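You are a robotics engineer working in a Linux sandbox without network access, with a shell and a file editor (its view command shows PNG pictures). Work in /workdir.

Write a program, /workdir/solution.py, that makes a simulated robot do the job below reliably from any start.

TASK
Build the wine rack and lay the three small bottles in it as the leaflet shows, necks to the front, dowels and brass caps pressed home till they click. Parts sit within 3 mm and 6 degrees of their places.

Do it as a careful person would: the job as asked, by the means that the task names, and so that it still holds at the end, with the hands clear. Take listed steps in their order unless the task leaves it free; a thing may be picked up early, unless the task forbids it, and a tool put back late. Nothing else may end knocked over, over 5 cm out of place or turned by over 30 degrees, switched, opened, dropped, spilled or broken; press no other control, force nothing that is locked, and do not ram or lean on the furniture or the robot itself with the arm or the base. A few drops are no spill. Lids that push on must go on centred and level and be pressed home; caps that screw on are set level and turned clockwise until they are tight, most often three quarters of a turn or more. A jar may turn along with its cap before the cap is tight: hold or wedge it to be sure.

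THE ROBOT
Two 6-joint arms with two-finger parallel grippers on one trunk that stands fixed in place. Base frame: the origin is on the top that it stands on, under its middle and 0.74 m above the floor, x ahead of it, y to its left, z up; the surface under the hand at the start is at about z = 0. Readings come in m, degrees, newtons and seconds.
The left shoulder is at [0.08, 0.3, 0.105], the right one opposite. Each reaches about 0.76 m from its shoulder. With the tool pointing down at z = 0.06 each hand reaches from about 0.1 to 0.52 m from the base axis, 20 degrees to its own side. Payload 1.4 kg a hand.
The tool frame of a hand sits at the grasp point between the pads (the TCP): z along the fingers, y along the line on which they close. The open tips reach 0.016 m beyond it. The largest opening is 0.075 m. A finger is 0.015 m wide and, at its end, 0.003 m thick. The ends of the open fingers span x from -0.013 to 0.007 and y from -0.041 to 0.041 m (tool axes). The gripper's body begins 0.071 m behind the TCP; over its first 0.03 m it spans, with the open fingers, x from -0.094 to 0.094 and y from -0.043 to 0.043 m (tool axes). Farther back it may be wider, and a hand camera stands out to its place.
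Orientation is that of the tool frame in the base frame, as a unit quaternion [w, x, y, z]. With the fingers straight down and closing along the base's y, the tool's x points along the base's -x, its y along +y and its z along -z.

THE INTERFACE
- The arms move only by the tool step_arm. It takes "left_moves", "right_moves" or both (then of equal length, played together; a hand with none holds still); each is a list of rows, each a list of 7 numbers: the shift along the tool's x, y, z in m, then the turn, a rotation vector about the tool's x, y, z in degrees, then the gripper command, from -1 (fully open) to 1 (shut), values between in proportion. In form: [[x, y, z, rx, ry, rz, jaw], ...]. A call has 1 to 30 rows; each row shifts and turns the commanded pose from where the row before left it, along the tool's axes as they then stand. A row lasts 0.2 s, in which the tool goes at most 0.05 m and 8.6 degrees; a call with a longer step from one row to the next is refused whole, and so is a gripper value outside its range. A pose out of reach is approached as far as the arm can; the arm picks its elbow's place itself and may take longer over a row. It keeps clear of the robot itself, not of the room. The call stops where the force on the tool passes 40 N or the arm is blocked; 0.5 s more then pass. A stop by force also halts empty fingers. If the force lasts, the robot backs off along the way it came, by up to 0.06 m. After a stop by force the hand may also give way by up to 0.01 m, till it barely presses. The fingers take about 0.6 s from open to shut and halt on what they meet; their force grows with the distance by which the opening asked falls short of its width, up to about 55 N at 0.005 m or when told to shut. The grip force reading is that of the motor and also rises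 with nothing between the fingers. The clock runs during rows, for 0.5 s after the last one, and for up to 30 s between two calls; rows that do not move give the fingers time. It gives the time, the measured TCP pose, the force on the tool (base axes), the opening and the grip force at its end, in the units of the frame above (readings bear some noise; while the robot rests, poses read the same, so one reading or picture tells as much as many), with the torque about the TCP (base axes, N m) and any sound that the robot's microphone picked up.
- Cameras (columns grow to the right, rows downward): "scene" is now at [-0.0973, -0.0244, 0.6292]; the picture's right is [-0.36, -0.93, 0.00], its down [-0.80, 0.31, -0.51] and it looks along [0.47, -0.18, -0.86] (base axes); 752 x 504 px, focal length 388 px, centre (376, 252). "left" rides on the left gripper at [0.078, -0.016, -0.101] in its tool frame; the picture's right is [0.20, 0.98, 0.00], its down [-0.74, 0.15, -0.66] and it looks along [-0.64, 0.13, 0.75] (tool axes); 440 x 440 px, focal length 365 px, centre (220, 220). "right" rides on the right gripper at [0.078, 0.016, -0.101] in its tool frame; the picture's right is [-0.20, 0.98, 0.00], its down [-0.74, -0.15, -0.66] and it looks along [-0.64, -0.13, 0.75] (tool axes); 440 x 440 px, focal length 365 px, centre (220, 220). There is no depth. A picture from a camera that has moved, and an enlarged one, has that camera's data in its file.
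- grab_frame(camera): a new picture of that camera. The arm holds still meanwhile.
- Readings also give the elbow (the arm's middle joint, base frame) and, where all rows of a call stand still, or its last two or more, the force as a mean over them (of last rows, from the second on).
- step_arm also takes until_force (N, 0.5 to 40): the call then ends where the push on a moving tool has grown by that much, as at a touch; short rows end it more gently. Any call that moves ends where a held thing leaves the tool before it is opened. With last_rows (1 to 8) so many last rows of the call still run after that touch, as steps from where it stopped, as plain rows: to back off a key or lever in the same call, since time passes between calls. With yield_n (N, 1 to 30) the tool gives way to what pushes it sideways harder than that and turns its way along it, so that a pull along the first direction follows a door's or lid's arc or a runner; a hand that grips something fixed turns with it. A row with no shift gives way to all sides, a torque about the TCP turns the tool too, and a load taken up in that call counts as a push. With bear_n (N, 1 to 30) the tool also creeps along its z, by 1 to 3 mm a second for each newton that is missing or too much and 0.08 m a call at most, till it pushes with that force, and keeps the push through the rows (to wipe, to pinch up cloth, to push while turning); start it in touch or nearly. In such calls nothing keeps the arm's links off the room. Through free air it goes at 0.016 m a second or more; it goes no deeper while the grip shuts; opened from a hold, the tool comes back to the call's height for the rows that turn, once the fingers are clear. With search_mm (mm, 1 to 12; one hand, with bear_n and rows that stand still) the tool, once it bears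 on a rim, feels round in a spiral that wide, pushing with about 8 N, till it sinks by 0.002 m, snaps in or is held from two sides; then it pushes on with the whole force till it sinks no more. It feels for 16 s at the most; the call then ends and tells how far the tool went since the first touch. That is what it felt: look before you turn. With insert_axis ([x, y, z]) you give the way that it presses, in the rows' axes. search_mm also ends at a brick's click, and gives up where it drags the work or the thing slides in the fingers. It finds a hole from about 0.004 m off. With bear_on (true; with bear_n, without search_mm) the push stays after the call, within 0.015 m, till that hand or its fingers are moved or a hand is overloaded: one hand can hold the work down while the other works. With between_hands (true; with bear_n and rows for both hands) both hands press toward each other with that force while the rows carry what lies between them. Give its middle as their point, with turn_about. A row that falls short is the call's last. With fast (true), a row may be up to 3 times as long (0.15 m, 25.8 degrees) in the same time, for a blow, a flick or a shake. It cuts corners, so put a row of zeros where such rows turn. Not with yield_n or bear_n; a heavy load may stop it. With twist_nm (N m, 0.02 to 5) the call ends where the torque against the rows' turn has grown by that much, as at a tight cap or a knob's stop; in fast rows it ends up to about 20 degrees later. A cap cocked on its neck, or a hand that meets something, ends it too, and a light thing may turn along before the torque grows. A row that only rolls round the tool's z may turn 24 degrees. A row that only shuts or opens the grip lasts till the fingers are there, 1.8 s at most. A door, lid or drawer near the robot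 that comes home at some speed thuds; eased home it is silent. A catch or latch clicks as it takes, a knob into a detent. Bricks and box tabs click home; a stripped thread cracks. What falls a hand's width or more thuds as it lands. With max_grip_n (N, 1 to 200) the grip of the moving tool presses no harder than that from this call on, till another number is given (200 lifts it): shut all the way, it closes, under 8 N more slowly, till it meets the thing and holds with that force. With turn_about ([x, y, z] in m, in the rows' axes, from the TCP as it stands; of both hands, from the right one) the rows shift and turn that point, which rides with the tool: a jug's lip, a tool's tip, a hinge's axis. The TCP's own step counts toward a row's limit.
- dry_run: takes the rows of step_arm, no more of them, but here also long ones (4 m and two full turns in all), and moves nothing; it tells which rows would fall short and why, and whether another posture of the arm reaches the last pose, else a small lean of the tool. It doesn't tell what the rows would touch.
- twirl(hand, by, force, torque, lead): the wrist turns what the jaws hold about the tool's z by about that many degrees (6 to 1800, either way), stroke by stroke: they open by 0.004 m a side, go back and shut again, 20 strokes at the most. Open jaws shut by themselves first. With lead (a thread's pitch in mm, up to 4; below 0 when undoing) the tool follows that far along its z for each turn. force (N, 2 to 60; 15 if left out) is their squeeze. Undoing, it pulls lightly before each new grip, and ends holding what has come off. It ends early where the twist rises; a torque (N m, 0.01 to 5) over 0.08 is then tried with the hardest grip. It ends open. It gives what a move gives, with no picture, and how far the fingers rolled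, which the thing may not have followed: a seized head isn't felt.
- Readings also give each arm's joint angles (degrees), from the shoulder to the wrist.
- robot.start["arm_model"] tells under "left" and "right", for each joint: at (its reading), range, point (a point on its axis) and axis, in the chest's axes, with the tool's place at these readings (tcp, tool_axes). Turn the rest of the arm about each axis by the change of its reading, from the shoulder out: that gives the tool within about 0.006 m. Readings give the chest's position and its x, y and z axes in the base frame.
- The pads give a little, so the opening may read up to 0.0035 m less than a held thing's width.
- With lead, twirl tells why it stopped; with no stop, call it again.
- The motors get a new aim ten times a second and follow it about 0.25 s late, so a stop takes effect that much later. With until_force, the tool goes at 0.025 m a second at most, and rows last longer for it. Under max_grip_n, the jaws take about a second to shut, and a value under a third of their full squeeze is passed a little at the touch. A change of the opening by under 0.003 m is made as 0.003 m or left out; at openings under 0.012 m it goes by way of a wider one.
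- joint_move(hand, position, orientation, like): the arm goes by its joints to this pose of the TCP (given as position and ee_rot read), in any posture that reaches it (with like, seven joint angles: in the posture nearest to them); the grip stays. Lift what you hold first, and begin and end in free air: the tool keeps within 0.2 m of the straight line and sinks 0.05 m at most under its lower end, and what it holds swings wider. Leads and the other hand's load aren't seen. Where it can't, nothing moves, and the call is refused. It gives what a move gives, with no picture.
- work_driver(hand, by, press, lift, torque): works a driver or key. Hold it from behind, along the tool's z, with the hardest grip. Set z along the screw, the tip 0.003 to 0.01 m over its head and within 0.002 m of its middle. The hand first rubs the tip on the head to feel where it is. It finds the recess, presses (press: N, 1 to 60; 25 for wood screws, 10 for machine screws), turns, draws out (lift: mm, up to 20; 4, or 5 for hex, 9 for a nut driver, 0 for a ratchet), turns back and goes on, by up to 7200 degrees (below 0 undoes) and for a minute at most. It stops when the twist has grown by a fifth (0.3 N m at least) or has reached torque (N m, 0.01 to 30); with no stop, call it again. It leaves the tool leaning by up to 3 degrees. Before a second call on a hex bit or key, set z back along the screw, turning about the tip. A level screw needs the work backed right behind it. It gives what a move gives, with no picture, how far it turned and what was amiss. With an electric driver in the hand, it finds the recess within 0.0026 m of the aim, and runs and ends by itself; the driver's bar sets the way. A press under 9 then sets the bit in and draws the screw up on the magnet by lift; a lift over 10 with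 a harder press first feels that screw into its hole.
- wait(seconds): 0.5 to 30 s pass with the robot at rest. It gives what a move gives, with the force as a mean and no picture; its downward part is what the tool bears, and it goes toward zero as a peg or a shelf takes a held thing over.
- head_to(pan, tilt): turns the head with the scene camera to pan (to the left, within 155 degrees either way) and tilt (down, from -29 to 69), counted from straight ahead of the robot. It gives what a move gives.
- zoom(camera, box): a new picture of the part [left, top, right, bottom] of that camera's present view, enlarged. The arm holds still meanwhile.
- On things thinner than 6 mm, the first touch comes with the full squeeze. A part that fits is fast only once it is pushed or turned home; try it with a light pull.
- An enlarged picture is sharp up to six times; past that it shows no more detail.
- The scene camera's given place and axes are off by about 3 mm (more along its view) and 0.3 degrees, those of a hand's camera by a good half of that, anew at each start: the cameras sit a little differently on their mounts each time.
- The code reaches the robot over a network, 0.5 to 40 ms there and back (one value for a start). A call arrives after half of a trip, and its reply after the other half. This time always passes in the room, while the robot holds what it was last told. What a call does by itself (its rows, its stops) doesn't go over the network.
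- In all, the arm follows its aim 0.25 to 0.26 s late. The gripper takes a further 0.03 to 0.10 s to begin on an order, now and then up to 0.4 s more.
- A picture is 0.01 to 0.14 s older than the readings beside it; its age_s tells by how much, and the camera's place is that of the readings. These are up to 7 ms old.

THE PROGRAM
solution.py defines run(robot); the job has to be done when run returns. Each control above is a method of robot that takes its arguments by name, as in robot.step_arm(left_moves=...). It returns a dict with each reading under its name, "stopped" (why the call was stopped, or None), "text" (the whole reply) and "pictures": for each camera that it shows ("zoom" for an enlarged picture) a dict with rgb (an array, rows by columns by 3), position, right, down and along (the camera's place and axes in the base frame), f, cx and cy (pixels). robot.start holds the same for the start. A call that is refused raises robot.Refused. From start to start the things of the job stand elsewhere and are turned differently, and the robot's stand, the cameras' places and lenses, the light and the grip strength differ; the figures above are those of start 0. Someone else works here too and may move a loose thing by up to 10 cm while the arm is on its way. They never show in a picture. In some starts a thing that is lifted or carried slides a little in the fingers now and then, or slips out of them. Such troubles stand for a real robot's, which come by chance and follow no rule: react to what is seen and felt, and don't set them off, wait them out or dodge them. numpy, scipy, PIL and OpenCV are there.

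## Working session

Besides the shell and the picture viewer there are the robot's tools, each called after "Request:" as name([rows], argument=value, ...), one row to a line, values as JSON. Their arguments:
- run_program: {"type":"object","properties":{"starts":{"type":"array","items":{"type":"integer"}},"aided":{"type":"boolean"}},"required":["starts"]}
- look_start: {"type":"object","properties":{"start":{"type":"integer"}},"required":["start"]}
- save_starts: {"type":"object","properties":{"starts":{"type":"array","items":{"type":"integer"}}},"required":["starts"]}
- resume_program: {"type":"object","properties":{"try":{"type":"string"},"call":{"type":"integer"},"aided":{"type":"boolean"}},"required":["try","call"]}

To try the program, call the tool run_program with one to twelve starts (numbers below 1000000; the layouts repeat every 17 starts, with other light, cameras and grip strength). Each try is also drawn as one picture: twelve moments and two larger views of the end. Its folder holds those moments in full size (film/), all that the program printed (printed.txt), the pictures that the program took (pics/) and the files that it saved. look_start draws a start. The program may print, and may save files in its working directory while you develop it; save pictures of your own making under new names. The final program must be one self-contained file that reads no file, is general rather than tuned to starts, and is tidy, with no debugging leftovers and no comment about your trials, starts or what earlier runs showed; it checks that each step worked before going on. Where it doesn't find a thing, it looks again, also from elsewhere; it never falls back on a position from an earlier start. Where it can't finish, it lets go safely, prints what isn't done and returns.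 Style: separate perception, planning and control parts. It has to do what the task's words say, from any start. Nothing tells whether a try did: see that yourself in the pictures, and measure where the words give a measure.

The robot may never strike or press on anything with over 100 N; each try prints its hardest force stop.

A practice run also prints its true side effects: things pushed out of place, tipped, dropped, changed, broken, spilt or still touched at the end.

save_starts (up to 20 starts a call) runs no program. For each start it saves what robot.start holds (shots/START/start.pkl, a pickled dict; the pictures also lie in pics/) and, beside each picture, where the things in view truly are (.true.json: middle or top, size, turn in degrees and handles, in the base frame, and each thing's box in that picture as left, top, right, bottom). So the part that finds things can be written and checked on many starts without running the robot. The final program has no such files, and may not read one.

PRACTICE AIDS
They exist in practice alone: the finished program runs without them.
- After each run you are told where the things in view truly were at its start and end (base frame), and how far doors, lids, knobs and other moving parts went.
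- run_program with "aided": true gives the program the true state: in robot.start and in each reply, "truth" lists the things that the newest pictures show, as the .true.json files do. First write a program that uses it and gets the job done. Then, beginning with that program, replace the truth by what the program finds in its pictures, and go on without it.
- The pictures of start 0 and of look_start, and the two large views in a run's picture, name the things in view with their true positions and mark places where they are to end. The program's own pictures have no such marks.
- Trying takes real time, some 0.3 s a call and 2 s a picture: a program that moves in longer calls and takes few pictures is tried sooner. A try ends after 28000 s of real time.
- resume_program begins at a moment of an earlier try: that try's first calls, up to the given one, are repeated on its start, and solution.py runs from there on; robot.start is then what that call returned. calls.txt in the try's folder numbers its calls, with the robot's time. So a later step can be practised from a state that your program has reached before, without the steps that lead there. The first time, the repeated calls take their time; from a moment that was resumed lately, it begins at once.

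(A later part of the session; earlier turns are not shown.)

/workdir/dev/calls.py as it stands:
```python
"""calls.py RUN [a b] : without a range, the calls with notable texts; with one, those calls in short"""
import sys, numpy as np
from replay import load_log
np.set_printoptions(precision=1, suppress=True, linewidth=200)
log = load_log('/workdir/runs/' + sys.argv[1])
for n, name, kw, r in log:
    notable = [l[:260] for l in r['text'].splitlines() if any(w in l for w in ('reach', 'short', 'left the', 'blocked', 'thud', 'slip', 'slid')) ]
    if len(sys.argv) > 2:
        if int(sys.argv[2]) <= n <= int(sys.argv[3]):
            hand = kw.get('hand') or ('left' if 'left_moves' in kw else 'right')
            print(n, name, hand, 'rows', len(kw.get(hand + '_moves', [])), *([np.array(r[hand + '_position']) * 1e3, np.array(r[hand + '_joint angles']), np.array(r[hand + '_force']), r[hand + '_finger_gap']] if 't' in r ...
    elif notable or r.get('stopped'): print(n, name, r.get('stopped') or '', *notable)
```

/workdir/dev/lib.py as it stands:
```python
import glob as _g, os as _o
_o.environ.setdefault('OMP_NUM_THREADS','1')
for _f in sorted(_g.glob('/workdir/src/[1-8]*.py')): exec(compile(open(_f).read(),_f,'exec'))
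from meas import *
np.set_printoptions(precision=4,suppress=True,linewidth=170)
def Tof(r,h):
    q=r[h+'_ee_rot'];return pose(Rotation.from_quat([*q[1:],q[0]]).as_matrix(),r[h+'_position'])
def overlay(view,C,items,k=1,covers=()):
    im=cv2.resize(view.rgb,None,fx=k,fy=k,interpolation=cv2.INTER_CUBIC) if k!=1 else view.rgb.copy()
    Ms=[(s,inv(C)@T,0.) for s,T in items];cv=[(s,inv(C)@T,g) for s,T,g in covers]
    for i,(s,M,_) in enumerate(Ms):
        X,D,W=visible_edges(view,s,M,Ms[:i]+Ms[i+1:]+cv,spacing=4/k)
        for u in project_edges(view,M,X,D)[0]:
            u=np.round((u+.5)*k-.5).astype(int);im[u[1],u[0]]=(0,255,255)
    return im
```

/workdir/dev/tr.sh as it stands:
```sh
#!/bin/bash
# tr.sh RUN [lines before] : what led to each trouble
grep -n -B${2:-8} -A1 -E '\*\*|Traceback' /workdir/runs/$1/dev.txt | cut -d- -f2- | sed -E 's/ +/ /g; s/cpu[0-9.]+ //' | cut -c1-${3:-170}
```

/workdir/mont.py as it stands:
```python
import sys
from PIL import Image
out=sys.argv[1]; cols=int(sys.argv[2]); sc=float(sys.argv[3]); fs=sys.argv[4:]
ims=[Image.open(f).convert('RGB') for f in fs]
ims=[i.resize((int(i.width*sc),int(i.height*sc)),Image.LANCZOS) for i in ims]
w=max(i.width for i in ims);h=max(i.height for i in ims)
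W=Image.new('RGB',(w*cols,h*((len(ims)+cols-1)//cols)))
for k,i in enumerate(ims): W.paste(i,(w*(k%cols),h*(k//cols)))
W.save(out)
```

Request:
run_program(starts=[119,120,121,123,127,129,130,131,132,134,135], aided=true)

```text
start 119: the program ran to its end; ended at 788 s after 606 calls; force stops 0; side effects: none; picture: runs/022_start119/film.png
truly, at the start (base frame, m): limestone plinth middle [0.203, -0.131, 0.008], turned -17.0 degrees; rack post middle [0.263, 0.218, 0.051], turned -90.0 degrees; rack post middle [0.263, 0.156, 0.051], turned -90.0 degrees; rack post middle [0.263, 0.094, 0.051], turned -90.0 degrees; rack post middle [0.371, -0.019, 0.042], turned 98.0 degrees; two bottle back rail middle [0.313, 0.125, 0.019], turned -90.0 degrees; two bottle neck rail middle [0.361, 0.125, 0.025], turned -90.0 degrees; one bottle back rail middle [0.409, 0.125, 0.019], turned -90.0 degrees; one bottle neck rail middle [0.457, 0.125, 0.025], turned -90.0 degrees; small merlot bottle middle [0.375, -0.425, 0.043], turned -90.0 degrees; small chardonnay bottle middle [0.375, -0.345, 0.043], turned -90.0 degrees; beech dowel middle [0.212, 0.218, 0.035], turned -90.0 degrees; brass post cap middle [0.206, -0.335, 0.02], turned -15.0 degrees; beech dowel middle [0.212, 0.156, 0.035], turned -90.0 degrees; beech dowel middle [0.212, 0.094, 0.035], turned -90.0 degrees; beech dowel middle [0.212, 0.032, 0.035], turned -90.0 degrees
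truly, at the end (base frame, m): limestone plinth middle [0.295, -0.15, 0.008], turned 88.0 degrees; rack post middle [0.231, -0.243, 0.078], turned 179.0 degrees; rack post middle [0.353, -0.247, 0.078], turned -150.0 degrees; rack post middle [0.358, -0.057, 0.078], turned -105.0 degrees; rack post middle [0.24, -0.052, 0.078], turned 144.0 degrees; two bottle back rail middle [0.355, -0.153, 0.026], turned -92.0 degrees; two bottle neck rail middle [0.236, -0.148, 0.032], turned -92.0 degrees; one bottle back rail middle [0.355, -0.152, 0.096], turned -92.0 degrees; one bottle neck rail middle [0.236, -0.148, 0.102], turned -92.0 degrees; small merlot bottle middle [0.295, -0.15, 0.12], turned -92.0 degrees; small rose bottle middle [0.297, -0.113, 0.05], turned -92.0 degrees; small chardonnay bottle middle [0.293, -0.187, 0.05], turned -92.0 degrees; brass post cap middle [0.358, -0.057, 0.117], turned 75.0 degrees; brass post cap middle [0.24, -0.052, 0.117], turned 15.0 degrees; brass post cap middle [0.353, -0.247, 0.117], turned -30.0 degrees; brass post cap middle [0.231, -0.243, 0.117], turned -44.0 degrees
done 19 troubles 0 t 788.2 cpu 68 MB 220

start 120: the program ran to its end; ended at 826 s after 623 calls; force stops 0; side effects: none; picture: runs/022_start120/film.png
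truly, at the start (base frame, m): limestone plinth middle [0.355, -0.158, 0.008], turned -170.0 degrees; rack post middle [0.263, 0.218, 0.051], turned -90.0 degrees; rack post middle [0.248, 0.165, 0.051], turned 100.0 degrees; rack post middle [0.252, 0.113, 0.051], turned 44.0 degrees; rack post middle [0.188, -0.043, 0.042], turned 64.0 degrees; two bottle back rail middle [0.313, 0.125, 0.019], turned -90.0 degrees; two bottle neck rail middle [0.366, 0.114, 0.025], turned -91.0 degrees; one bottle back rail middle [0.409, 0.125, 0.019], turned -90.0 degrees; one bottle neck rail middle [0.474, 0.233, 0.025], turned 97.0 degrees; small merlot bottle middle [0.375, -0.425, 0.043], turned -90.0 degrees; small chardonnay bottle middle [0.375, -0.345, 0.043], turned -90.0 degrees; beech dowel middle [0.212, 0.218, 0.035], turned -90.0 degrees; brass post cap middle [0.223, -0.332, 0.02], turned -90.0 degrees; beech dowel middle [0.212, 0.156, 0.035], turned -90.0 degrees; beech dowel middle [0.212, 0.094, 0.035], turned -90.0 degrees; beech dowel middle [0.194, 0.011, 0.015], turned 22.0 degrees
truly, at the end (base frame, m): limestone plinth middle [0.293, -0.15, 0.008], turned -90.0 degrees; rack post middle [0.232, -0.245, 0.078], turned 179.0 degrees; rack post middle [0.355, -0.245, 0.078], turned 26.0 degrees; rack post middle [0.233, -0.055, 0.078], turned 30.0 degrees; rack post middle [0.352, -0.055, 0.078], turned 49.0 degrees; two bottle back rail middle [0.353, -0.15, 0.026], turned -90.0 degrees; two bottle neck rail middle [0.233, -0.15, 0.032], turned -91.0 degrees; one bottle back rail middle [0.354, -0.15, 0.096], turned -89.0 degrees; one bottle neck rail middle [0.232, -0.15, 0.102], turned 90.0 degrees; small merlot bottle middle [0.294, -0.15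, 0.12], turned -90.0 degrees; small rose bottle middle [0.293, -0.113, 0.05], turned -90.0 degrees; small chardonnay bottle middle [0.294, -0.187, 0.05], turned -90.0 degrees; brass post cap middle [0.352, -0.055, 0.117], turned 0.0 degrees; brass post cap middle [0.233, -0.055, 0.117], turned -30.0 degrees; brass post cap middle [0.355, -0.245, 0.117], turned -30.0 degrees; brass post cap middle [0.232, -0.245, 0.117], turned 45.0 degrees
Not done: a merlot is not fully down.
done 19 troubles 0 t 826.2 cpu 75 MB 216

start 121: the program ran to its end; ended at 793 s after 602 calls; force stops 0; side effects: none; picture: runs/022_start121/film.png
truly, at the start (base frame, m): limestone plinth middle [0.31, -0.161, 0.008], turned 158.0 degrees; rack post middle [0.263, 0.218, 0.051], turned -90.0 degrees; rack post middle [0.263, 0.156, 0.051], turned -90.0 degrees; rack post middle [0.263, 0.094, 0.051], turned -90.0 degrees; rack post middle [0.265, -0.047, 0.025], turned -10.0 degrees; two bottle back rail middle [0.313, 0.125, 0.019], turned -90.0 degrees; two bottle neck rail middle [0.361, 0.125, 0.025], turned -90.0 degrees; one bottle back rail middle [0.409, 0.125, 0.019], turned -90.0 degrees; one bottle neck rail middle [0.457, 0.125, 0.025], turned -90.0 degrees; small merlot bottle middle [0.375, -0.425, 0.043], turned -90.0 degrees; small chardonnay bottle middle [0.375, -0.345, 0.043], turned -90.0 degrees; beech dowel middle [0.212, 0.218, 0.035], turned -90.0 degrees; brass post cap middle [0.223, -0.332, 0.02], turned -90.0 degrees; beech dowel middle [0.212, 0.156, 0.035], turned -90.0 degrees; beech dowel middle [0.212, 0.094, 0.035], turned -90.0 degrees; beech dowel middle [0.193, -0.035, 0.006], turned 67.0 degrees
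truly, at the end (base frame, m): limestone plinth middle [0.296, -0.15, 0.008], turned -90.0 degrees; rack post middle [0.236, -0.245, 0.078], turned -165.0 degrees; rack post middle [0.236, -0.054, 0.078], turned -120.0 degrees; rack post middle [0.356, -0.055, 0.078], turned -106.0 degrees; rack post middle [0.356, -0.246, 0.078], turned 123.0 degrees; two bottle back rail middle [0.356, -0.15, 0.026], turned -90.0 degrees; two bottle neck rail middle [0.235, -0.15, 0.032], turned -90.0 degrees; one bottle back rail middle [0.356, -0.15, 0.096], turned -90.0 degrees; one bottle neck rail middle [0.236, -0.149, 0.102], turned -90.0 degrees; small merlot bottle middle [0.297, -0.15, 0.12], turned -91.0 degrees; small rose bottle middle [0.296, -0.113, 0.05], turned -90.0 degrees; small chardonnay bottle middle [0.298, -0.187, 0.05], turned -90.0 degrees; brass post cap middle [0.356, -0.055, 0.117], turned -30.0 degrees; brass post cap middle [0.356, -0.246, 0.117], turned -45.0 degrees; brass post cap middle [0.236, -0.054, 0.117], turned -92.0 degrees; brass post cap middle [0.236, -0.245, 0.117], turned -45.0 degrees
done 19 troubles 0 t 792.7 cpu 74 MB 218

start 123: the program ran to its end; ended at 717 s after 547 calls; force stops 0; side effects: none; picture: runs/022_start123/film.png
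truly, at the start (base frame, m): limestone plinth middle [0.296, -0.207, 0.008], turned -86.0 degrees; rack post middle [0.257, 0.147, 0.051], turned -87.0 degrees; rack post middle [0.255, 0.089, 0.051], turned 19.0 degrees; rack post middle [0.176, 0.173, 0.042], turned 20.0 degrees; rack post middle [0.241, -0.09, 0.026], turned 70.0 degrees; two bottle back rail middle [0.313, 0.075, 0.019], turned -90.0 degrees; two bottle neck rail middle [0.361, 0.075, 0.025], turned -90.0 degrees; one bottle back rail middle [0.409, 0.075, 0.019], turned -90.0 degrees; one bottle neck rail middle [0.457, 0.075, 0.025], turned -90.0 degrees; small merlot bottle middle [0.375, -0.471, 0.043], turned -89.0 degrees; small rose bottle middle [0.376, -0.551, 0.043], turned -89.0 degrees; small chardonnay bottle middle [0.373, -0.391, 0.043], turned -89.0 degrees; beech dowel middle [0.212, 0.168, 0.035], turned -90.0 degrees; beech dowel middle [0.212, 0.106, 0.035], turned -90.0 degrees; beech dowel middle [0.212, 0.044, 0.035], turned -90.0 degrees; brass post cap middle [0.223, -0.505, 0.02], turned -89.0 degrees
truly, at the end (base frame, m): limestone plinth middle [0.296, -0.207, 0.008], turned -86.0 degrees; rack post middle [0.229, -0.116, 0.078], turned -117.0 degrees; rack post middle [0.363, -0.297, 0.078], turned -56.0 degrees; rack post middle [0.243, -0.306, 0.078], turned -56.0 degrees; rack post middle [0.348, -0.108, 0.078], turned -70.0 degrees; two bottle back rail middle [0.356, -0.202, 0.026], turned -86.0 degrees; two bottle neck rail middle [0.237, -0.212, 0.032], turned -86.0 degrees; one bottle back rail middle [0.355, -0.203, 0.096], turned -86.0 degrees; one bottle neck rail middle [0.236, -0.211, 0.102], turned -86.0 degrees; small merlot bottle middle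 [0.295, -0.207, 0.12], turned -86.0 degrees; small rose bottle middle [0.293, -0.17, 0.05], turned -85.0 degrees; small chardonnay bottle middle [0.3, -0.244, 0.05], turned -85.0 degrees; brass post cap middle [0.348, -0.108, 0.117], turned 149.0 degrees; brass post cap middle [0.363, -0.297, 0.117], turned -43.0 degrees; brass post cap middle [0.229, -0.116, 0.117], turned 1.0 degrees; brass post cap middle [0.243, -0.306, 0.117], turned -74.0 degrees
done 19 troubles 0 t 716.8 cpu 63 MB 218

start 127: the program ran to its end; ended at 817 s after 639 calls; force stops 0; side effects: none; picture: runs/022_start127/film.png
truly, at the start (base frame, m): limestone plinth middle [0.228, -0.125, 0.008], turned -174.0 degrees; rack post middle [0.264, 0.217, 0.051], turned -92.0 degrees; rack post middle [0.262, 0.155, 0.051], turned -92.0 degrees; rack post middle [0.248, 0.084, 0.051], turned -89.0 degrees; rack post middle [0.25, 0.004, 0.051], turned 80.0 degrees; two bottle back rail middle [0.31, 0.122, 0.019], turned -92.0 degrees; two bottle neck rail middle [0.358, 0.12, 0.025], turned -92.0 degrees; one bottle back rail middle [0.406, 0.118, 0.019], turned -92.0 degrees; one bottle neck rail middle [0.454, 0.116, 0.025], turned -92.0 degrees; small merlot bottle middle [0.367, -0.413, 0.043], turned -86.0 degrees; small chardonnay bottle middle [0.362, -0.334, 0.043], turned -86.0 degrees; beech dowel middle [0.213, 0.219, 0.035], turned -92.0 degrees; brass post cap middle [0.21, -0.33, 0.02], turned -86.0 degrees; beech dowel middle [0.211, 0.157, 0.035], turned -92.0 degrees; beech dowel middle [0.208, 0.095, 0.035], turned -92.0 degrees; beech dowel middle [0.235, 0.04, 0.015], turned -46.0 degrees
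truly, at the end (base frame, m): limestone plinth middle [0.29, -0.147, 0.008], turned -90.0 degrees; rack post middle [0.231, -0.243, 0.078], turned -169.0 degrees; rack post middle [0.352, -0.242, 0.078], turned -152.0 degrees; rack post middle [0.348, -0.051, 0.078], turned -105.0 degrees; rack post middle [0.229, -0.052, 0.078], turned 111.0 degrees; two bottle back rail middle [0.35, -0.147, 0.026], turned -89.0 degrees; two bottle neck rail middle [0.23, -0.148, 0.032], turned -90.0 degrees; one bottle back rail middle [0.35, -0.147, 0.096], turned -89.0 degrees; one bottle neck rail middle [0.23, -0.148, 0.102], turned -89.0 degrees; small merlot bottle middle [0.29, -0.147, 0.12], turned -90.0 degrees; small rose bottle middle [0.29, -0.111, 0.05], turned -89.0 degrees; small chardonnay bottle middle [0.291, -0.185, 0.05], turned -89.0 degrees; brass post cap middle [0.348, -0.051, 0.117], turned 4.0 degrees; brass post cap middle [0.229, -0.052, 0.117], turned 18.0 degrees; brass post cap middle [0.352, -0.242, 0.117], turned 35.0 degrees; brass post cap middle [0.231, -0.243, 0.117], turned -41.0 degrees
done 19 troubles 0 t 817.1 cpu 75 MB 219

start 129: the program ran to its end; ended at 850 s after 655 calls; force stops 0; side effects: none; picture: runs/022_start129/film.png
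truly, at the start (base frame, m): limestone plinth middle [0.253, -0.139, 0.008], turned 97.0 degrees; rack post middle [0.263, 0.218, 0.051], turned -90.0 degrees; rack post middle [0.165, 0.103, 0.042], turned 75.0 degrees; rack post middle [0.263, 0.094, 0.051], turned -90.0 degrees; rack post middle [0.406, -0.05, 0.042], turned 145.0 degrees; two bottle back rail middle [0.313, 0.125, 0.019], turned -90.0 degrees; two bottle neck rail middle [0.361, 0.125, 0.025], turned -90.0 degrees; one bottle back rail middle [0.409, 0.125, 0.019], turned -90.0 degrees; one bottle neck rail middle [0.457, 0.125, 0.025], turned -90.0 degrees; small merlot bottle middle [0.362, -0.422, 0.043], turned -88.0 degrees; small chardonnay bottle middle [0.36, -0.342, 0.043], turned -88.0 degrees; beech dowel middle [0.212, 0.218, 0.035], turned -90.0 degrees; brass post cap middle [0.207, -0.333, 0.02], turned -88.0 degrees; beech dowel middle [0.212, 0.156, 0.035], turned -90.0 degrees; beech dowel middle [0.212, 0.094, 0.035], turned -90.0 degrees; beech dowel middle [0.192, 0.021, 0.015], turned -178.0 degrees
truly, at the end (base frame, m): limestone plinth middle [0.287, -0.144, 0.008], turned 85.0 degrees; rack post middle [0.218, -0.234, 0.078], turned -90.0 degrees; rack post middle [0.338, -0.245, 0.078], turned 61.0 degrees; rack post middle [0.236, -0.044, 0.078], turned -105.0 degrees; rack post middle [0.355, -0.056, 0.078], turned 145.0 degrees; two bottle back rail middle [0.346, -0.15, 0.026], turned -95.0 degrees; two bottle neck rail middle [0.227, -0.139, 0.032], turned -95.0 degrees; one bottle back rail middle [0.347, -0.15, 0.096], turned -95.0 degrees; one bottle neck rail middle [0.227, -0.139, 0.102], turned -95.0 degrees; small merlot bottle middle [0.287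, -0.145, 0.12], turned -95.0 degrees; small rose bottle middle [0.289, -0.108, 0.05], turned -95.0 degrees; small chardonnay bottle middle [0.284, -0.181, 0.05], turned -95.0 degrees; brass post cap middle [0.355, -0.056, 0.117], turned 2.0 degrees; brass post cap middle [0.236, -0.044, 0.117], turned 145.0 degrees; brass post cap middle [0.338, -0.245, 0.117], turned -29.0 degrees; brass post cap middle [0.218, -0.234, 0.117], turned 89.0 degrees
done 19 troubles 0 t 849.5 cpu 79 MB 225

start 130: the program ran to its end; ended at 744 s after 565 calls; force stops 0; side effects: none; picture: runs/022_start130/film.png
truly, at the start (base frame, m): limestone plinth middle [0.292, -0.16, 0.008], turned -168.0 degrees; rack post middle [0.176, 0.172, 0.042], turned 124.0 degrees; rack post middle [0.254, 0.136, 0.051], turned 95.0 degrees; rack post middle [0.269, 0.084, 0.051], turned 115.0 degrees; rack post middle [0.241, -0.057, 0.017], turned 0.0 degrees; two bottle back rail middle [0.313, 0.125, 0.019], turned -90.0 degrees; two bottle neck rail middle [0.361, 0.125, 0.025], turned -90.0 degrees; one bottle back rail middle [0.41, 0.07, 0.019], turned -90.0 degrees; one bottle neck rail middle [0.457, 0.125, 0.025], turned -90.0 degrees; small merlot bottle middle [0.375, -0.425, 0.043], turned -90.0 degrees; small rose bottle middle [0.375, -0.505, 0.043], turned -90.0 degrees; small chardonnay bottle middle [0.375, -0.345, 0.043], turned -90.0 degrees; beech dowel middle [0.212, 0.218, 0.035], turned -90.0 degrees; brass post cap middle [0.223, -0.332, 0.02], turned -90.0 degrees; beech dowel middle [0.212, 0.156, 0.035], turned -90.0 degrees; beech dowel middle [0.212, 0.094, 0.035], turned -90.0 degrees
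truly, at the end (base frame, m): limestone plinth middle [0.295, -0.151, 0.008], turned -90.0 degrees; rack post middle [0.235, -0.246, 0.078], turned 63.0 degrees; rack post middle [0.356, -0.246, 0.078], turned 35.0 degrees; rack post middle [0.235, -0.056, 0.078], turned 115.0 degrees; rack post middle [0.355, -0.057, 0.078], turned -164.0 degrees; two bottle back rail middle [0.355, -0.151, 0.026], turned -90.0 degrees; two bottle neck rail middle [0.235, -0.151, 0.032], turned -90.0 degrees; one bottle back rail middle [0.355, -0.151, 0.096], turned -90.0 degrees; one bottle neck rail middle [0.235, -0.15, 0.102], turned -90.0 degrees; small merlot bottle middle [0.295, -0.151, 0.12], turned -90.0 degrees; small rose bottle middle [0.295, -0.114, 0.05], turned -90.0 degrees; small chardonnay bottle middle [0.295, -0.188, 0.05], turned -90.0 degrees; brass post cap middle [0.355, -0.057, 0.117], turned -15.0 degrees; brass post cap middle [0.235, -0.056, 0.117], turned -67.0 degrees; brass post cap middle [0.356, -0.246, 0.117], turned -45.0 degrees; brass post cap middle [0.235, -0.246, 0.117], turned 74.0 degrees
done 19 troubles 0 t 743.5 cpu 65 MB 219

start 131: the program ran to its end; ended at 635 s after 473 calls; force stops 0; side effects: none; picture: runs/022_start131/film.png
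truly, at the start (base frame, m): limestone plinth middle [0.279, -0.15, 0.008], turned -27.0 degrees; rack post middle [0.213, 0.218, 0.051], turned -90.0 degrees; rack post middle [0.195, 0.139, 0.051], turned -104.0 degrees; rack post middle [0.213, 0.094, 0.051], turned -90.0 degrees; rack post middle [0.213, 0.032, 0.051], turned -90.0 degrees; two bottle back rail middle [0.263, 0.125, 0.019], turned -90.0 degrees; two bottle neck rail middle [0.311, 0.125, 0.025], turned -90.0 degrees; one bottle back rail middle [0.359, 0.125, 0.019], turned -90.0 degrees; one bottle neck rail middle [0.409, 0.188, 0.025], turned 92.0 degrees; small merlot bottle middle [0.307, -0.421, 0.043], turned -88.0 degrees; small rose bottle middle [0.31, -0.501, 0.043], turned -88.0 degrees; small chardonnay bottle middle [0.305, -0.341, 0.043], turned -88.0 degrees; beech dowel middle [0.162, 0.218, 0.035], turned -90.0 degrees; beech dowel middle [0.09, 0.148, 0.006], turned 168.0 degrees; beech dowel middle [0.162, 0.094, 0.035], turned -90.0 degrees; brass post cap middle [0.137, -0.446, 0.02], turned 133.0 degrees
truly, at the end (base frame, m): limestone plinth middle [0.279, -0.15, 0.008], turned -27.0 degrees; rack post middle [0.213, 0.218, 0.051], turned -90.0 degrees; rack post middle [0.195, 0.139, 0.051], turned -104.0 degrees; rack post middle [0.213, 0.094, 0.051], turned -90.0 degrees; rack post middle [0.213, 0.032, 0.051], turned -90.0 degrees; two bottle back rail middle [0.263, 0.125, 0.019], turned -90.0 degrees; two bottle neck rail middle [0.311, 0.125, 0.025], turned -90.0 degrees; one bottle back rail middle [0.359, 0.125, 0.019], turned -90.0 degrees; one bottle neck rail middle [0.409, 0.188, 0.025], turned 92.0 degrees; small merlot bottle middle [0.313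, 0.34, 0.026], turned -90.0 degrees; small rose bottle middle [0.461, 0.293, 0.026], turned 0.0 degrees; small chardonnay bottle middle [0.471, -0.471, 0.026], turned 0.0 degrees; beech dowel middle [0.338, -0.246, 0.028], turned 180.0 degrees; brass post cap middle [0.153, -0.333, 0.02], turned -88.0 degrees; beech dowel middle [0.017, 0.153, 0.006], turned -175.0 degrees; beech dowel middle [0.222, -0.054, 0.028], turned -105.0 degrees
Trouble: the dowel is not where it was.
Trouble: the dowel is not where it was.
solution.py:932: RuntimeWarning: divide by zero encountered in divide
  scale = np.float32(self.view.f) / (P[:, 2] + offsets[:, 2:])
Trouble: the dowel is nowhere to be seen.
Trouble: the dowel is nowhere to be seen.
Trouble: there is no way to fit the dowel.
Trouble: there is no way to fit the dowel.
done 3 troubles 6 t 635.5 cpu 97 MB 270

start 132: the program ran to its end; ended at 854 s after 646 calls; force stops 0; side effects: none; picture: runs/022_start132/film.png
truly, at the start (base frame, m): limestone plinth middle [0.295, -0.149, 0.008], turned 163.0 degrees; rack post middle [0.263, 0.218, 0.051], turned -90.0 degrees; rack post middle [0.263, 0.156, 0.051], turned -90.0 degrees; rack post middle [0.25, 0.098, 0.051], turned 153.0 degrees; rack post middle [0.255, 0.002, 0.051], turned 43.0 degrees; two bottle back rail middle [0.313, 0.125, 0.019], turned -90.0 degrees; two bottle neck rail middle [0.361, 0.125, 0.025], turned -90.0 degrees; one bottle back rail middle [0.409, 0.125, 0.019], turned -90.0 degrees; one bottle neck rail middle [0.457, 0.125, 0.025], turned -90.0 degrees; small merlot bottle middle [0.375, -0.425, 0.043], turned -90.0 degrees; small rose bottle middle [0.375, -0.505, 0.043], turned -90.0 degrees; small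 chardonnay bottle middle [0.375, -0.345, 0.043], turned -90.0 degrees; beech dowel middle [0.232, 0.232, 0.015], turned 5.0 degrees; brass post cap middle [0.204, -0.336, 0.02], turned -71.0 degrees; beech dowel middle [0.212, 0.156, 0.035], turned -90.0 degrees; beech dowel middle [0.212, 0.094, 0.035], turned -90.0 degrees
truly, at the end (base frame, m): limestone plinth middle [0.295, -0.149, 0.008], turned -92.0 degrees; rack post middle [0.232, -0.242, 0.078], turned -166.0 degrees; rack post middle [0.354, -0.246, 0.078], turned -166.0 degrees; rack post middle [0.238, -0.052, 0.078], turned 153.0 degrees; rack post middle [0.356, -0.055, 0.078], turned 26.0 degrees; two bottle back rail middle [0.355, -0.15, 0.026], turned -91.0 degrees; two bottle neck rail middle [0.235, -0.146, 0.032], turned -92.0 degrees; one bottle back rail middle [0.355, -0.151, 0.096], turned -91.0 degrees; one bottle neck rail middle [0.235, -0.147, 0.102], turned -92.0 degrees; small merlot bottle middle [0.295, -0.149, 0.12], turned -92.0 degrees; small rose bottle middle [0.296, -0.111, 0.05], turned -92.0 degrees; small chardonnay bottle middle [0.294, -0.185, 0.05], turned -92.0 degrees; brass post cap middle [0.356, -0.055, 0.117], turned 19.0 degrees; brass post cap middle [0.238, -0.052, 0.117], turned 15.0 degrees; brass post cap middle [0.354, -0.246, 0.117], turned -30.0 degrees; brass post cap middle [0.232, -0.242, 0.117], turned 30.0 degrees
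Trouble: stopped in row 5 (right hand): the held thing left the tool; the commanded pose is now the measured one.
done 19 troubles 1 t 854.5 cpu 81 MB 271

start 134: the program ran to its end; ended at 622 s after 483 calls; force stops 3, the hardest at 44 N; side effects: none; picture: runs/022_start134/film.png
truly, at the start (base frame, m): limestone plinth middle [0.365, -0.157, 0.008], turned 102.0 degrees; rack post middle [0.268, 0.199, 0.051], turned 33.0 degrees; rack post middle [0.263, 0.156, 0.051], turned -90.0 degrees; rack post middle [0.175, 0.084, 0.042], turned -72.0 degrees; rack post middle [0.245, 0.045, 0.051], turned -53.0 degrees; two bottle back rail middle [0.313, 0.125, 0.019], turned -90.0 degrees; two bottle neck rail middle [0.361, 0.125, 0.025], turned -90.0 degrees; one bottle back rail middle [0.409, 0.125, 0.019], turned -90.0 degrees; one bottle neck rail middle [0.457, 0.125, 0.025], turned -90.0 degrees; small merlot bottle middle [0.375, -0.425, 0.043], turned -90.0 degrees; small chardonnay bottle middle [0.375, -0.345, 0.043], turned -90.0 degrees; beech dowel middle [0.212, 0.218, 0.035], turned -90.0 degrees; brass post cap middle [0.223, -0.332, 0.02], turned -90.0 degrees; beech dowel middle [0.212, 0.156, 0.035], turned -90.0 degrees; beech dowel middle [0.212, 0.094, 0.035], turned -90.0 degrees; beech dowel middle [0.239, -0.027, 0.006], turned 126.0 degrees
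truly, at the end (base frame, m): limestone plinth middle [0.365, -0.157, 0.008], turned 102.0 degrees; rack post middle [0.268, 0.199, 0.051], turned 33.0 degrees; rack post middle [0.263, 0.156, 0.051], turned -90.0 degrees; rack post middle [0.175, 0.084, 0.042], turned -72.0 degrees; rack post middle [0.245, 0.045, 0.051], turned -53.0 degrees; two bottle back rail middle [0.344, 0.098, 0.021], turned -88.0 degrees; two bottle neck rail middle [0.365, 0.125, 0.025], turned -88.0 degrees; one bottle back rail middle [0.409, 0.125, 0.019], turned -90.0 degrees; one bottle neck rail middle [0.457, 0.125, 0.025], turned -90.0 degrees; small merlot bottle middle [0.149, -0.504, 0.026], turned 180.0 degrees; small rose bottle middle [0.375, -0.505, 0.043], turned -90.0 degrees; small chardonnay bottle middle [0.375, -0.345, 0.043], turned -90.0 degrees; beech dowel middle [0.286, -0.076, 0.028], turned -150.0 degrees; brass post cap middle [0.223, -0.332, 0.02], turned -90.0 degrees; beech dowel middle [0.443, -0.238, 0.028], turned -164.0 degrees; brass post cap middle [0.223, -0.394, 0.02], turned -90.0 degrees
Trouble: stopped in row 1 (right hand): the force on the tool passed its limit at 40 N (the readings are from after the stop); the commanded pose is now the measured one.
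Trouble: stopped in row 6 (right hand): the held thing left the tool; the commanded pose is now the measured one.
Trouble: the fingers did not get down to the low neck rail.
Trouble: stopped in row 5 (left hand): the force on the tool passed its limit at 40 N (the readings are from after the stop); the commanded pose is now the measured one.
Trouble: the fingers missed the low neck rail.
Trouble: stopped in row 3 (left hand): the force on the tool passed its limit at 44 N (the readings are from after the stop); the commanded pose is now the measured one.
done 4 troubles 6 t 622.1 cpu 78 MB 273

start 135: the program ran to its end; ended at 862 s after 648 calls; force stops 0; side effects: none; picture: runs/022_start135/film.png
truly, at the start (base frame, m): limestone plinth middle [0.218, -0.129, 0.008], turned 171.0 degrees; rack post middle [0.263, 0.189, 0.051], turned 73.0 degrees; rack post middle [0.177, 0.14, 0.042], turned 111.0 degrees; rack post middle [0.176, 0.093, 0.042], turned 36.0 degrees; rack post middle [0.263, 0.032, 0.051], turned -90.0 degrees; two bottle back rail middle [0.313, 0.125, 0.019], turned -90.0 degrees; two bottle neck rail middle [0.361, 0.125, 0.025], turned -90.0 degrees; one bottle back rail middle [0.409, 0.125, 0.019], turned -90.0 degrees; one bottle neck rail middle [0.457, 0.125, 0.025], turned -90.0 degrees; small merlot bottle middle [0.375, -0.425, 0.043], turned -90.0 degrees; small chardonnay bottle middle [0.375, -0.345, 0.043], turned -90.0 degrees; beech dowel middle [0.212, 0.218, 0.035], turned -90.0 degrees; brass post cap middle [0.223, -0.332, 0.02], turned -90.0 degrees; beech dowel middle [0.212, 0.156, 0.035], turned -90.0 degrees; beech dowel middle [0.212, 0.094, 0.035], turned -90.0 degrees; beech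 dowel middle [0.224, 0.007, 0.015], turned 63.0 degrees
truly, at the end (base frame, m): limestone plinth middle [0.293, -0.15, 0.008], turned -90.0 degrees; rack post middle [0.233, -0.244, 0.078], turned 13.0 degrees; rack post middle [0.355, -0.246, 0.078], turned 36.0 degrees; rack post middle [0.235, -0.055, 0.078], turned 20.0 degrees; rack post middle [0.352, -0.055, 0.078], turned -105.0 degrees; two bottle back rail middle [0.353, -0.15, 0.026], turned -90.0 degrees; two bottle neck rail middle [0.234, -0.15, 0.032], turned -90.0 degrees; one bottle back rail middle [0.353, -0.151, 0.096], turned -89.0 degrees; one bottle neck rail middle [0.234, -0.15, 0.102], turned -91.0 degrees; small merlot bottle middle [0.293, -0.15, 0.12], turned -90.0 degrees; small rose bottle middle [0.294, -0.113, 0.05], turned -90.0 degrees; small chardonnay bottle middle [0.293, -0.187, 0.05], turned -90.0 degrees; brass post cap middle [0.352, -0.055, 0.117], turned -16.0 degrees; brass post cap middle [0.235, -0.055, 0.117], turned 15.0 degrees; brass post cap middle [0.355, -0.246, 0.117], turned 149.0 degrees; brass post cap middle [0.233, -0.244, 0.117], turned 67.0 degrees
Trouble: the dowel is not where it was.
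Trouble: the arm fell short.
done 19 troubles 2 t 861.5 cpu 79 MB 267
```

```bash
cd /workdir; dev/tr.sh 022_start134 10 200
```

```text
183 244s fit: dowel3 at [-95.4 -60. 3.6] ax [-0.7 0.1] err [ 3.4 -1.3 -0.7] plinth err [ 2.6 -1.9 0.2]
183 244s == advance 3 cpu 28 post0 [ 3.8 -0.9 -1.1]
183 244s inspect dowel0[241 -28 6]
186 247s look left f364 n10 
191 257s look right f364 n10 
192 257s look scene f1812 n6 
192 257s inspect: dowel0[241 -28 6] 
192 257s grip dowel0[241 -28 6] hold(right lean -40 x 9 z 38 slack 9 cost 1.1 head 35)
195 263s look right f364 n14 parts_board 0.45|top_neck 0.59|dowel2 0.55
200 268s !! stopped stopped in row 1 (right hand): the force on the tool passed its limit at 40 N (the readings are from after the stop); the commanded pose is now the measured one
126:200 268s ** stopped in row 1 (right hand): the force on the tool passed its limit at 40 N (the readings are from after the stop); the commanded pose is now the measured one
200 268s free_hands
-
357 454s look right f364 n7 
357 454s fit: dowel0 at [ 94.5 -60.1 3.7] ax [0.8 0.4] plinth err [ 2.5 -1.9 0.2]
357 454s == advance 4 cpu 53 
357 454s grip low_back[316 124 19] hold(right lean 29 x 0 z 19 slack 7 cost 1.4 head 89)
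360 459s look right f364 n9 
364 465s close: F [6.1 9.4 0.9] gap 23.7 tool [317.1 124.9 26.9]
366 466s look right f364 n9 low_back 0.74 d[-0.4 -0.2 -1.3]
366 466s inhand [ 1.3 -0.1 18.1] lean 29.9 roll -0.3 err [ 2.9 -0.4 -0.3]
366 466s fit right place(low back rail 0 60)
368 470s !! stopped stopped in row 6 (right hand): the held thing left the tool; the commanded pose is now the measured one
216:368 470s ** stopped in row 6 (right hand): the held thing left the tool; the commanded pose is now the measured one
368 470s free_hands
371 474s == advance 4 cpu 54 
371 474s survey
387 484s look scene f1000 n22 
388 494s survey: lost ['low back rail'] 
388 494s grip low_neck[364 124 25] hold(right lean 29 x 0 z 19 slack 9 cost 1.3 head 89)
391 499s look right f364 n8 
224:398 509s ** the fingers did not get down to the low neck rail
398 509s free_hands
400 512s == advance 4 cpu 59 
400 512s survey
417 523s look scene f1000 n22 
418 532s survey: lost ['low back rail'] 
418 532s grip low_neck[364 124 25] hold(left lean 29 x 0 z 19 slack 9 cost 0.8 head -90)
421 538s look left f364 n12 bottle_board 0.58
422 540s !! stopped stopped in row 5 (left hand): the force on the tool passed its limit at 40 N (the readings are from after the stop); the commanded pose is now the measured one
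233:422 540s ** stopped in row 5 (left hand): the force on the tool passed its limit at 40 N (the readings are from after the stop); the commanded pose is now the measured one
422 540s free_hands
425 543s == advance 4 cpu 65 
425 543s survey
441 553s look scene f1000 n22 
442 561s survey: lost ['low back rail'] 
442 561s grip low_neck[364 124 25] hold(right lean 10 x -72 z 19 slack 9 cost 1.6 head 89)
445 567s look right f364 n7 
452 580s close: F [-4.1 -3.7 3.2] gap 34.9 tool [365. 50.9 26.1]
453 582s refute low_neck[364 124 25]
243:453 582s ** the fingers missed the low neck rail
453 582s free_hands
455 585s == advance 4 cpu 70 
455 585s survey
471 595s look scene f1000 n21 
472 607s survey: lost ['low back rail'] 
472 607s grip low_neck[368 124 25] hold(left lean 20 x -72 z 19 slack 9 cost 1.5 head -88)
475 612s look left f364 n11 leaflet 0.47|parts_board 0.58
480 619s !! stopped stopped in row 3 (left hand): the force on the tool passed its limit at 44 N (the readings are from after the stop); the commanded pose is now the measured one
252:480 619s ** stopped in row 3 (left hand): the force on the tool passed its limit at 44 N (the readings are from after the stop); the commanded pose is now the measured one
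480 619s free_hands
```

View /workdir/runs/022_start134/film.png

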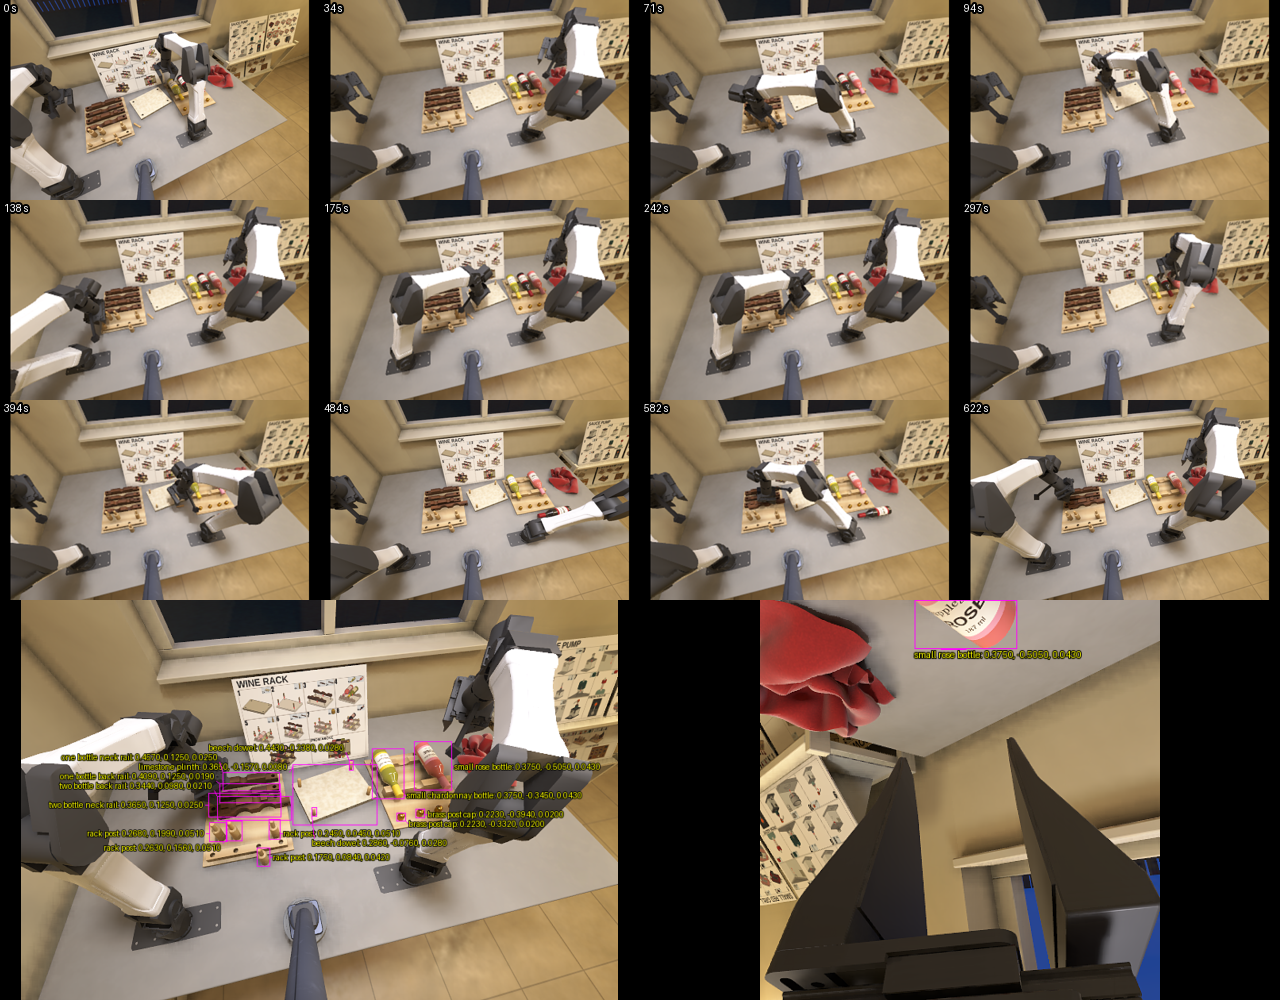

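```bash
cd /workdir; sed -n 120,200p runs/022_start134/dev.txt | sed -E 's/ +/ /g; s/cpu[0-9.]+ //' | grep -v -E "inhand|look scene f1[0-9][0-9][0-9] n[0-9] $" | cut -c1-150 | head -50; python dev/calls.py 022_start134 195 201
```

```text
191 257s look right f364 n10 
192 257s inspect: dowel0[241 -28 6] 
192 257s grip dowel0[241 -28 6] hold(right lean -40 x 9 z 38 slack 9 cost 1.1 head 35)
195 263s look right f364 n14 parts_board 0.45|top_neck 0.59|dowel2 0.55
200 268s !! stopped stopped in row 1 (right hand): the force on the tool passed its limit at 40 N (the readings are from after the stop); the commande
200 268s ** stopped in row 1 (right hand): the force on the tool passed its limit at 40 N (the readings are from after the stop); the commanded pose i
200 268s free_hands
203 271s == advance 3 cpu 32 post0 [ 3.9 -0.9 -1.1]
203 271s survey
220 281s look scene f1000 n23 dowel0 0.01
221 288s survey: lost [] post0 [ 3.8 -0.8 -1.1]
221 288s inspect dowel0[ 387 -392 23]
224 291s look right f364 n8 dowel0 0.39 d[ 0.9 -7.2 2.5]
225 291s look scene f1812 n8 rose 0.58|dowel0 0.48 d[-1.8 0.9 3.1]
225 291s inspect: dowel0[ 386 -398 28] 
225 291s clear merlot[ 375 -427 43] 
225 291s grip merlot[ 375 -427 43] hold(right lean -78 x 7 z 72 slack 9 cost 0.1 head 0)
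228 297s look right f364 n7 dowel0 0.28
230 301s close: F [ 3.8 -0.6 6.2] gap 51.5 tool [ 399.9 -427.1 50.8]
232 302s look right f364 n7 merlot 0.82 d[-0.2 0.3 -0.7]|dowel0 0.19
232 302s put_down right 
235 308s look right f364 n5 bottle_board 0.87|merlot 0.70 d[ 0.4 -0.2 0.8]|cap2 0.89
241 315s look right f364 n5 bottle_board 0.88|merlot 0.72|cap2 0.91
241 315s == advance 3 cpu 39 post0 [ 3.8 -0.9 -1.1]
241 315s survey
258 324s look scene f1000 n23 dowel0 0.05
259 331s survey: lost [] post0 [ 3.8 -0.9 -1.1]
259 331s inspect dowel0[ 371 -382 23]
262 334s look right f364 n6 dowel0 0.61 d[ 1.1 -2.1 0.5]
263 334s look scene f1812 n7 rose 0.56|dowel0 0.70 d[ 3.3 -1.1 -5.7]
263 334s inspect: dowel0[ 376 -385 18] 
263 334s grip dowel0[ 376 -385 18] hold(right lean -90 x 10 z 24 slack 5 cost 2.2 head -104)
266 342s look right f364 n6 bottle_board 0.41|rose 0.46|dowel0 0.60 d[ 1.3 -0.6 -1.7]
268 343s look right f364 n5 bottle_board 0.18|chardonnay 0.80|dowel0 0.37
268 343s ~~ refit dowel0 loose 0.92 [-4.2 -2.3 0. ] [ 6.8 -0. -0.1]
269 344s aim: off 0.6 F [1.3 0.8 2.7] gap 57.3 tool [ 373.9 -385.4 41.5]
271 347s close: F [2.5 1.2 4.3] gap 47.0 tool [ 373. -386.4 26.9]
273 349s look right f364 n7 bottle_board 0.32|dowel0 0.26
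273 349s put_down right 
276 355s ~~ refit dowel0 held 0.67 [ 1.6 0.5 -0.2] [-4.2 2.1 -2.2]
276 355s look right f364 n6 bottle_board 0.53|chardonnay 0.55|dowel0 0.69 d[-0.6 0.2 -0.2]
284 365s look right f364 n5 bottle_board 0.59|plinth 0.86|dowel0 0.94 d[ 1.3 -0.3 0.1]
284 365s == advance 3 cpu 46 
284 365s survey
300 372s look scene f1000 n23 
301 378s survey: lost [] 
301 378s inspect dowel0[ 271 -221 6]
305 384s look left f364 n12 bottle_board 0.48|cap2 0.54
310 394s look right f364 n7 bottle_board 0.59
311 394s look scene f1812 n5 bottle_board 0.61|plinth 0.92|chardonnay 0.81|dowel0 0.94|dowel3 0.88
195 grab_frame right rows 0 
196 step_arm right rows 6 [226.5 -40.2  14.7] [ 65.8 -10.7   0.  151.5  -4.9 110.6  18.8] [-2.9 -4.3 13. ] 0.0301 
197 step_arm right rows 1 [226.5 -40.2  14.7] [ 65.8 -10.7   0.  151.6  -4.9 110.6  18.8] [-3.7 -3.4 11.9] 0.0301 
198 step_arm right rows 2 [226.  -39.7  14.4] [ 65.8 -10.7   0.  151.6  -5.  110.4  18.9] [-5.5 -8.5 15.2] 0.0301 
199 step_arm right rows 2 [228.8 -34.3  13.9] [ 65.5  -9.7   0.  151.7  -7.4 110.   18.9] [-0.9 -0.1  3.4] 0.0304 
200 step_arm right rows 3 [230.8 -29.2  14.7] [ 65.6  -8.8   0.  151.8  -9.6 110.1  19. ] [ 0.8  1.1 -1.4] 0.0307 stopped in row 1 (right hand): the force on the tool passed its limit at 40 N (the readings are from after the stop); the commanded pose is now the measured one
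201 joint_move right rows 0 [231.2 -29.4  14.7] [ 65.5  -8.8   0.  151.8  -9.6 110.1  19. ] [-0.8 -0.9 -0.5] 0.0307 
```

```bash
cd /workdir; dev/tr.sh 022_start132 4 160; echo; dev/tr.sh 022_start135 6 160; echo; tail -22 runs/022_start120/dev.txt | sed -E 's/ +/ /g; s/cpu[0-9.]+ //' | cut -c1-170
```

```text
194 286s grip low_back[316 128 19] hold(right lean 29 x 0 z 19 slack 7 cost 1.4 head 90)
197 290s look right f364 n10 
199 294s close: F [ 0.2 -0.7 3.9] gap 23.7 tool [316. 129.1 26.6]
200 296s !! stopped stopped in row 5 (right hand): the held thing left the tool; the commanded pose is now the measured one
137:200 296s ** stopped in row 5 (right hand): the held thing left the tool; the commanded pose is now the measured one
200 296s free_hands

153 217s put_down right 
156 221s look right f364 n6 dowel3 0.94 d[-0.5 0.3 0.1]
156 221s inhand [12. -4.8 24. ] lean -90.1 roll 24.8 
162 228s look right f364 n7 dowel3 0.08
162 228s ~~ refit dowel3 loose 0.08 [0. 0. 0.] [0. 0. 0.]
162 228s refute dowel3[ 195 -160 22]
113:162 228s ** the dowel is not where it was
162 228s free_hands
-
176 246s survey: lost [] plinth [-4.6 2.9 0.1] post0 [-5.1 3.8 -0.8] post2 [-5.1 3.3 -1. ] post1 [-5.1 3.2 -1. ] post3 [-5.1 3.4 -0.8] low_back [-5.3 3.4 -0.1] 
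176 246s inspect dowel3[ 149 -233 6]
179 252s look right f364 n8 
180 252s look scene f2305 n2 plinth 0.94|dowel3 0.88
180 252s inspect: dowel3[ 149 -233 6] 
180 252s grip dowel3[ 149 -233 6] hold(right lean 64 x -11 z 38 slack 9 cost 2.5 head -25)
124:182 258s ** the arm fell short
182 258s free_hands

591 790s seat: F [-0.2 -0.8 5.9] gap 51.4 merlot at [ 0.1 94.4 119.9] ax [ 0.1 -0.3] err [ 0.3 0.3 -0.5]
595 795s look right f364 n14 bottle_board 0.59|merlot 0.81 d[-0.2 0. 1.1]
595 795s == advance 19 cpu 72 
595 795s ?? flaw is not fully down merlot at [ -0.4 94.3 120.2] ax [0.2 0.5] err [0.2 0.4 1. ]
595 795s mend place(merlot 0 95) hold(right lean -78 x 7 z 72 slack 9 cost 0.1 head 0)
595 795s grip merlot[ 294 -150 121] hold(right lean -78 x 7 z 72 slack 9 cost 0.1 head 0)
598 798s look right f364 n14 
600 802s close: F [5.9 5.1 3.5] gap 51.4 tool [ 318.5 -149.5 129.2]
601 802s ~~ refit merlot fitted 0.80 [0. 0. 0.] [0. 0. 0.]
601 802s look right f364 n12 
601 802s inhand [ 8.3 -0.1 71.9] lean -78.2 roll -0.0 err [0.5 0.6 0.7]
604 804s ~~ refit merlot fitted 0.80 [0. 0. 0.] [0. 0. 0.]
604 804s look right f364 n12 bottle_board 0.60
604 804s inhand [ 8.3 -0.1 71.9] lean -78.1 roll -0.0 err [0.7 0.5 0.9]
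607 807s true_up: F [-2.1 -0.4 -7.5] gap 51.4 merlot at [ 1.1 94.4 122.5] ax [0. 0.1] err [0.5 0.2 0.8]
608 808s seat: F [ 1.8 -1.1 7. ] gap 51.4 merlot at [ -0.6 94.3 119.5] ax [0.1 0.3] err [0.3 0.8 0.1]
612 812s look right f364 n14 
612 812s == advance 19 cpu 74 
612 812s == advance 19 cpu 74 
612 812s survey
622 821s look scene f1000 n19 
623 826s survey: lost [] 
```

```bash
cd /workdir; python mont.py pics/a.png 3 1 runs/022_start134/v191.jpg runs/022_start134/v195.jpg runs/022_start134/v192.jpg; python dev/rl.py 022_start134 194 201; sed -n 1,24p dev/rl.py
```

```text
194 s r 9 dc [  9.88 -28.72  37.62 -43.41  24.22  22.45] dq [  9.59 -27.05  37.03 -42.76  22.61  20.73] lag [ 0.38 -0.88  0.99 -1.30  0.94  0.84] z 62.3 Fz 1.7
196 s r 6 dc [  0.15   8.79   6.95 -13.59   0.00   0.36] dq [  0.32   6.30   7.08 -11.64   0.48   0.29] lag [ 0.21  1.61  0.86 -3.26  0.46  0.91] z 14.7 Fz 13.0
197 s r 1 dc [ 0.00  0.00  0.00  0.00  0.00  0.00] dq [ 0.00  0.00  0.00  0.00  0.00  0.00] lag [ 0.21  1.61  0.86 -3.26  0.46  0.91] z 14.7 Fz 11.9
198 s r 2 dc [ 0.00  0.77  0.17 -2.07 -1.67  0.11] dq [ 0.03  0.02  0.13 -0.28 -0.19 -0.04] lag [ 0.18  2.36  0.91 -5.04 -1.02  1.06] z 14.4 Fz 15.2
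199 s r 2 dc [-1.00  0.75  0.04 -1.79 -0.29  0.11] dq [-0.28  1.11  0.08 -2.41 -0.38  0.14] lag [-0.54  2.01  0.88 -4.43 -0.92  1.04] z 13.9 Fz 3.4
200 s r 3 dc [ 0.00  0.00  0.00  0.00  0.00  0.00] dq [ 0.09  0.79  0.03 -2.04  0.08  0.04] lag [-0.63  1.22  0.84 -2.38 -1.00  1.00] z 14.7 Fz -1.4
201 j r 0 dc [ 0.58 -1.17 -1.07  2.31  1.00 -1.00] dq [-0.09 -0.00  0.02 -0.04 -0.02  0.03] lag [ 0.04  0.06 -0.25 -0.03  0.02 -0.03] z 14.7 Fz -0.5
from lib import *
import sys
def load_log(run):
    f=open(glob.glob(f'/workdir/runs/{run}*')[0]+'/log.pkl','rb');out=[]
    while True:
        try: out.append(pickle.load(f))
        except Exception: return out
def commands(L):
    C={};out=[]
    for n,name,kw,r in L:
        if name=='joint_move':
            q=kw['orientation'];C[kw['hand']]=pose(Rotation.from_quat([*q[1:],q[0]]).as_matrix(),kw['position']);h=kw['hand'];rows=[]
        elif name=='step_arm':
            h='left' if 'left_moves' in kw else 'right';rows=kw[h+'_moves']
            for row in rows: C[h]=C[h]@twist(np.r_[row[:3],np.array(row[3:6])*DEG])
        else: continue
        out.append((n,name,h,len(rows),inverse(h,C[h]),inverse(h,Tof(r,h)),r))
    return out
if __name__=='__main__':
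    np.set_printoptions(precision=2,suppress=True,linewidth=200,sign=' ',floatmode='fixed')
    a,b=map(int,sys.argv[2:4]);last={}
    for n,name,h,k,c,q,r in commands(load_log(sys.argv[1])):
        if a<=n<=b and h in last: print(n,name[0],h[0],k,'dc',(c-last[h][0])/DEG,'dq',(q-last[h][1])/DEG,'lag',(c-q)/DEG,'z %.1f'%(r[h+'_position'][2]*1e3),'Fz',r[h+'_force'][2])
        last[h]=c,q
```

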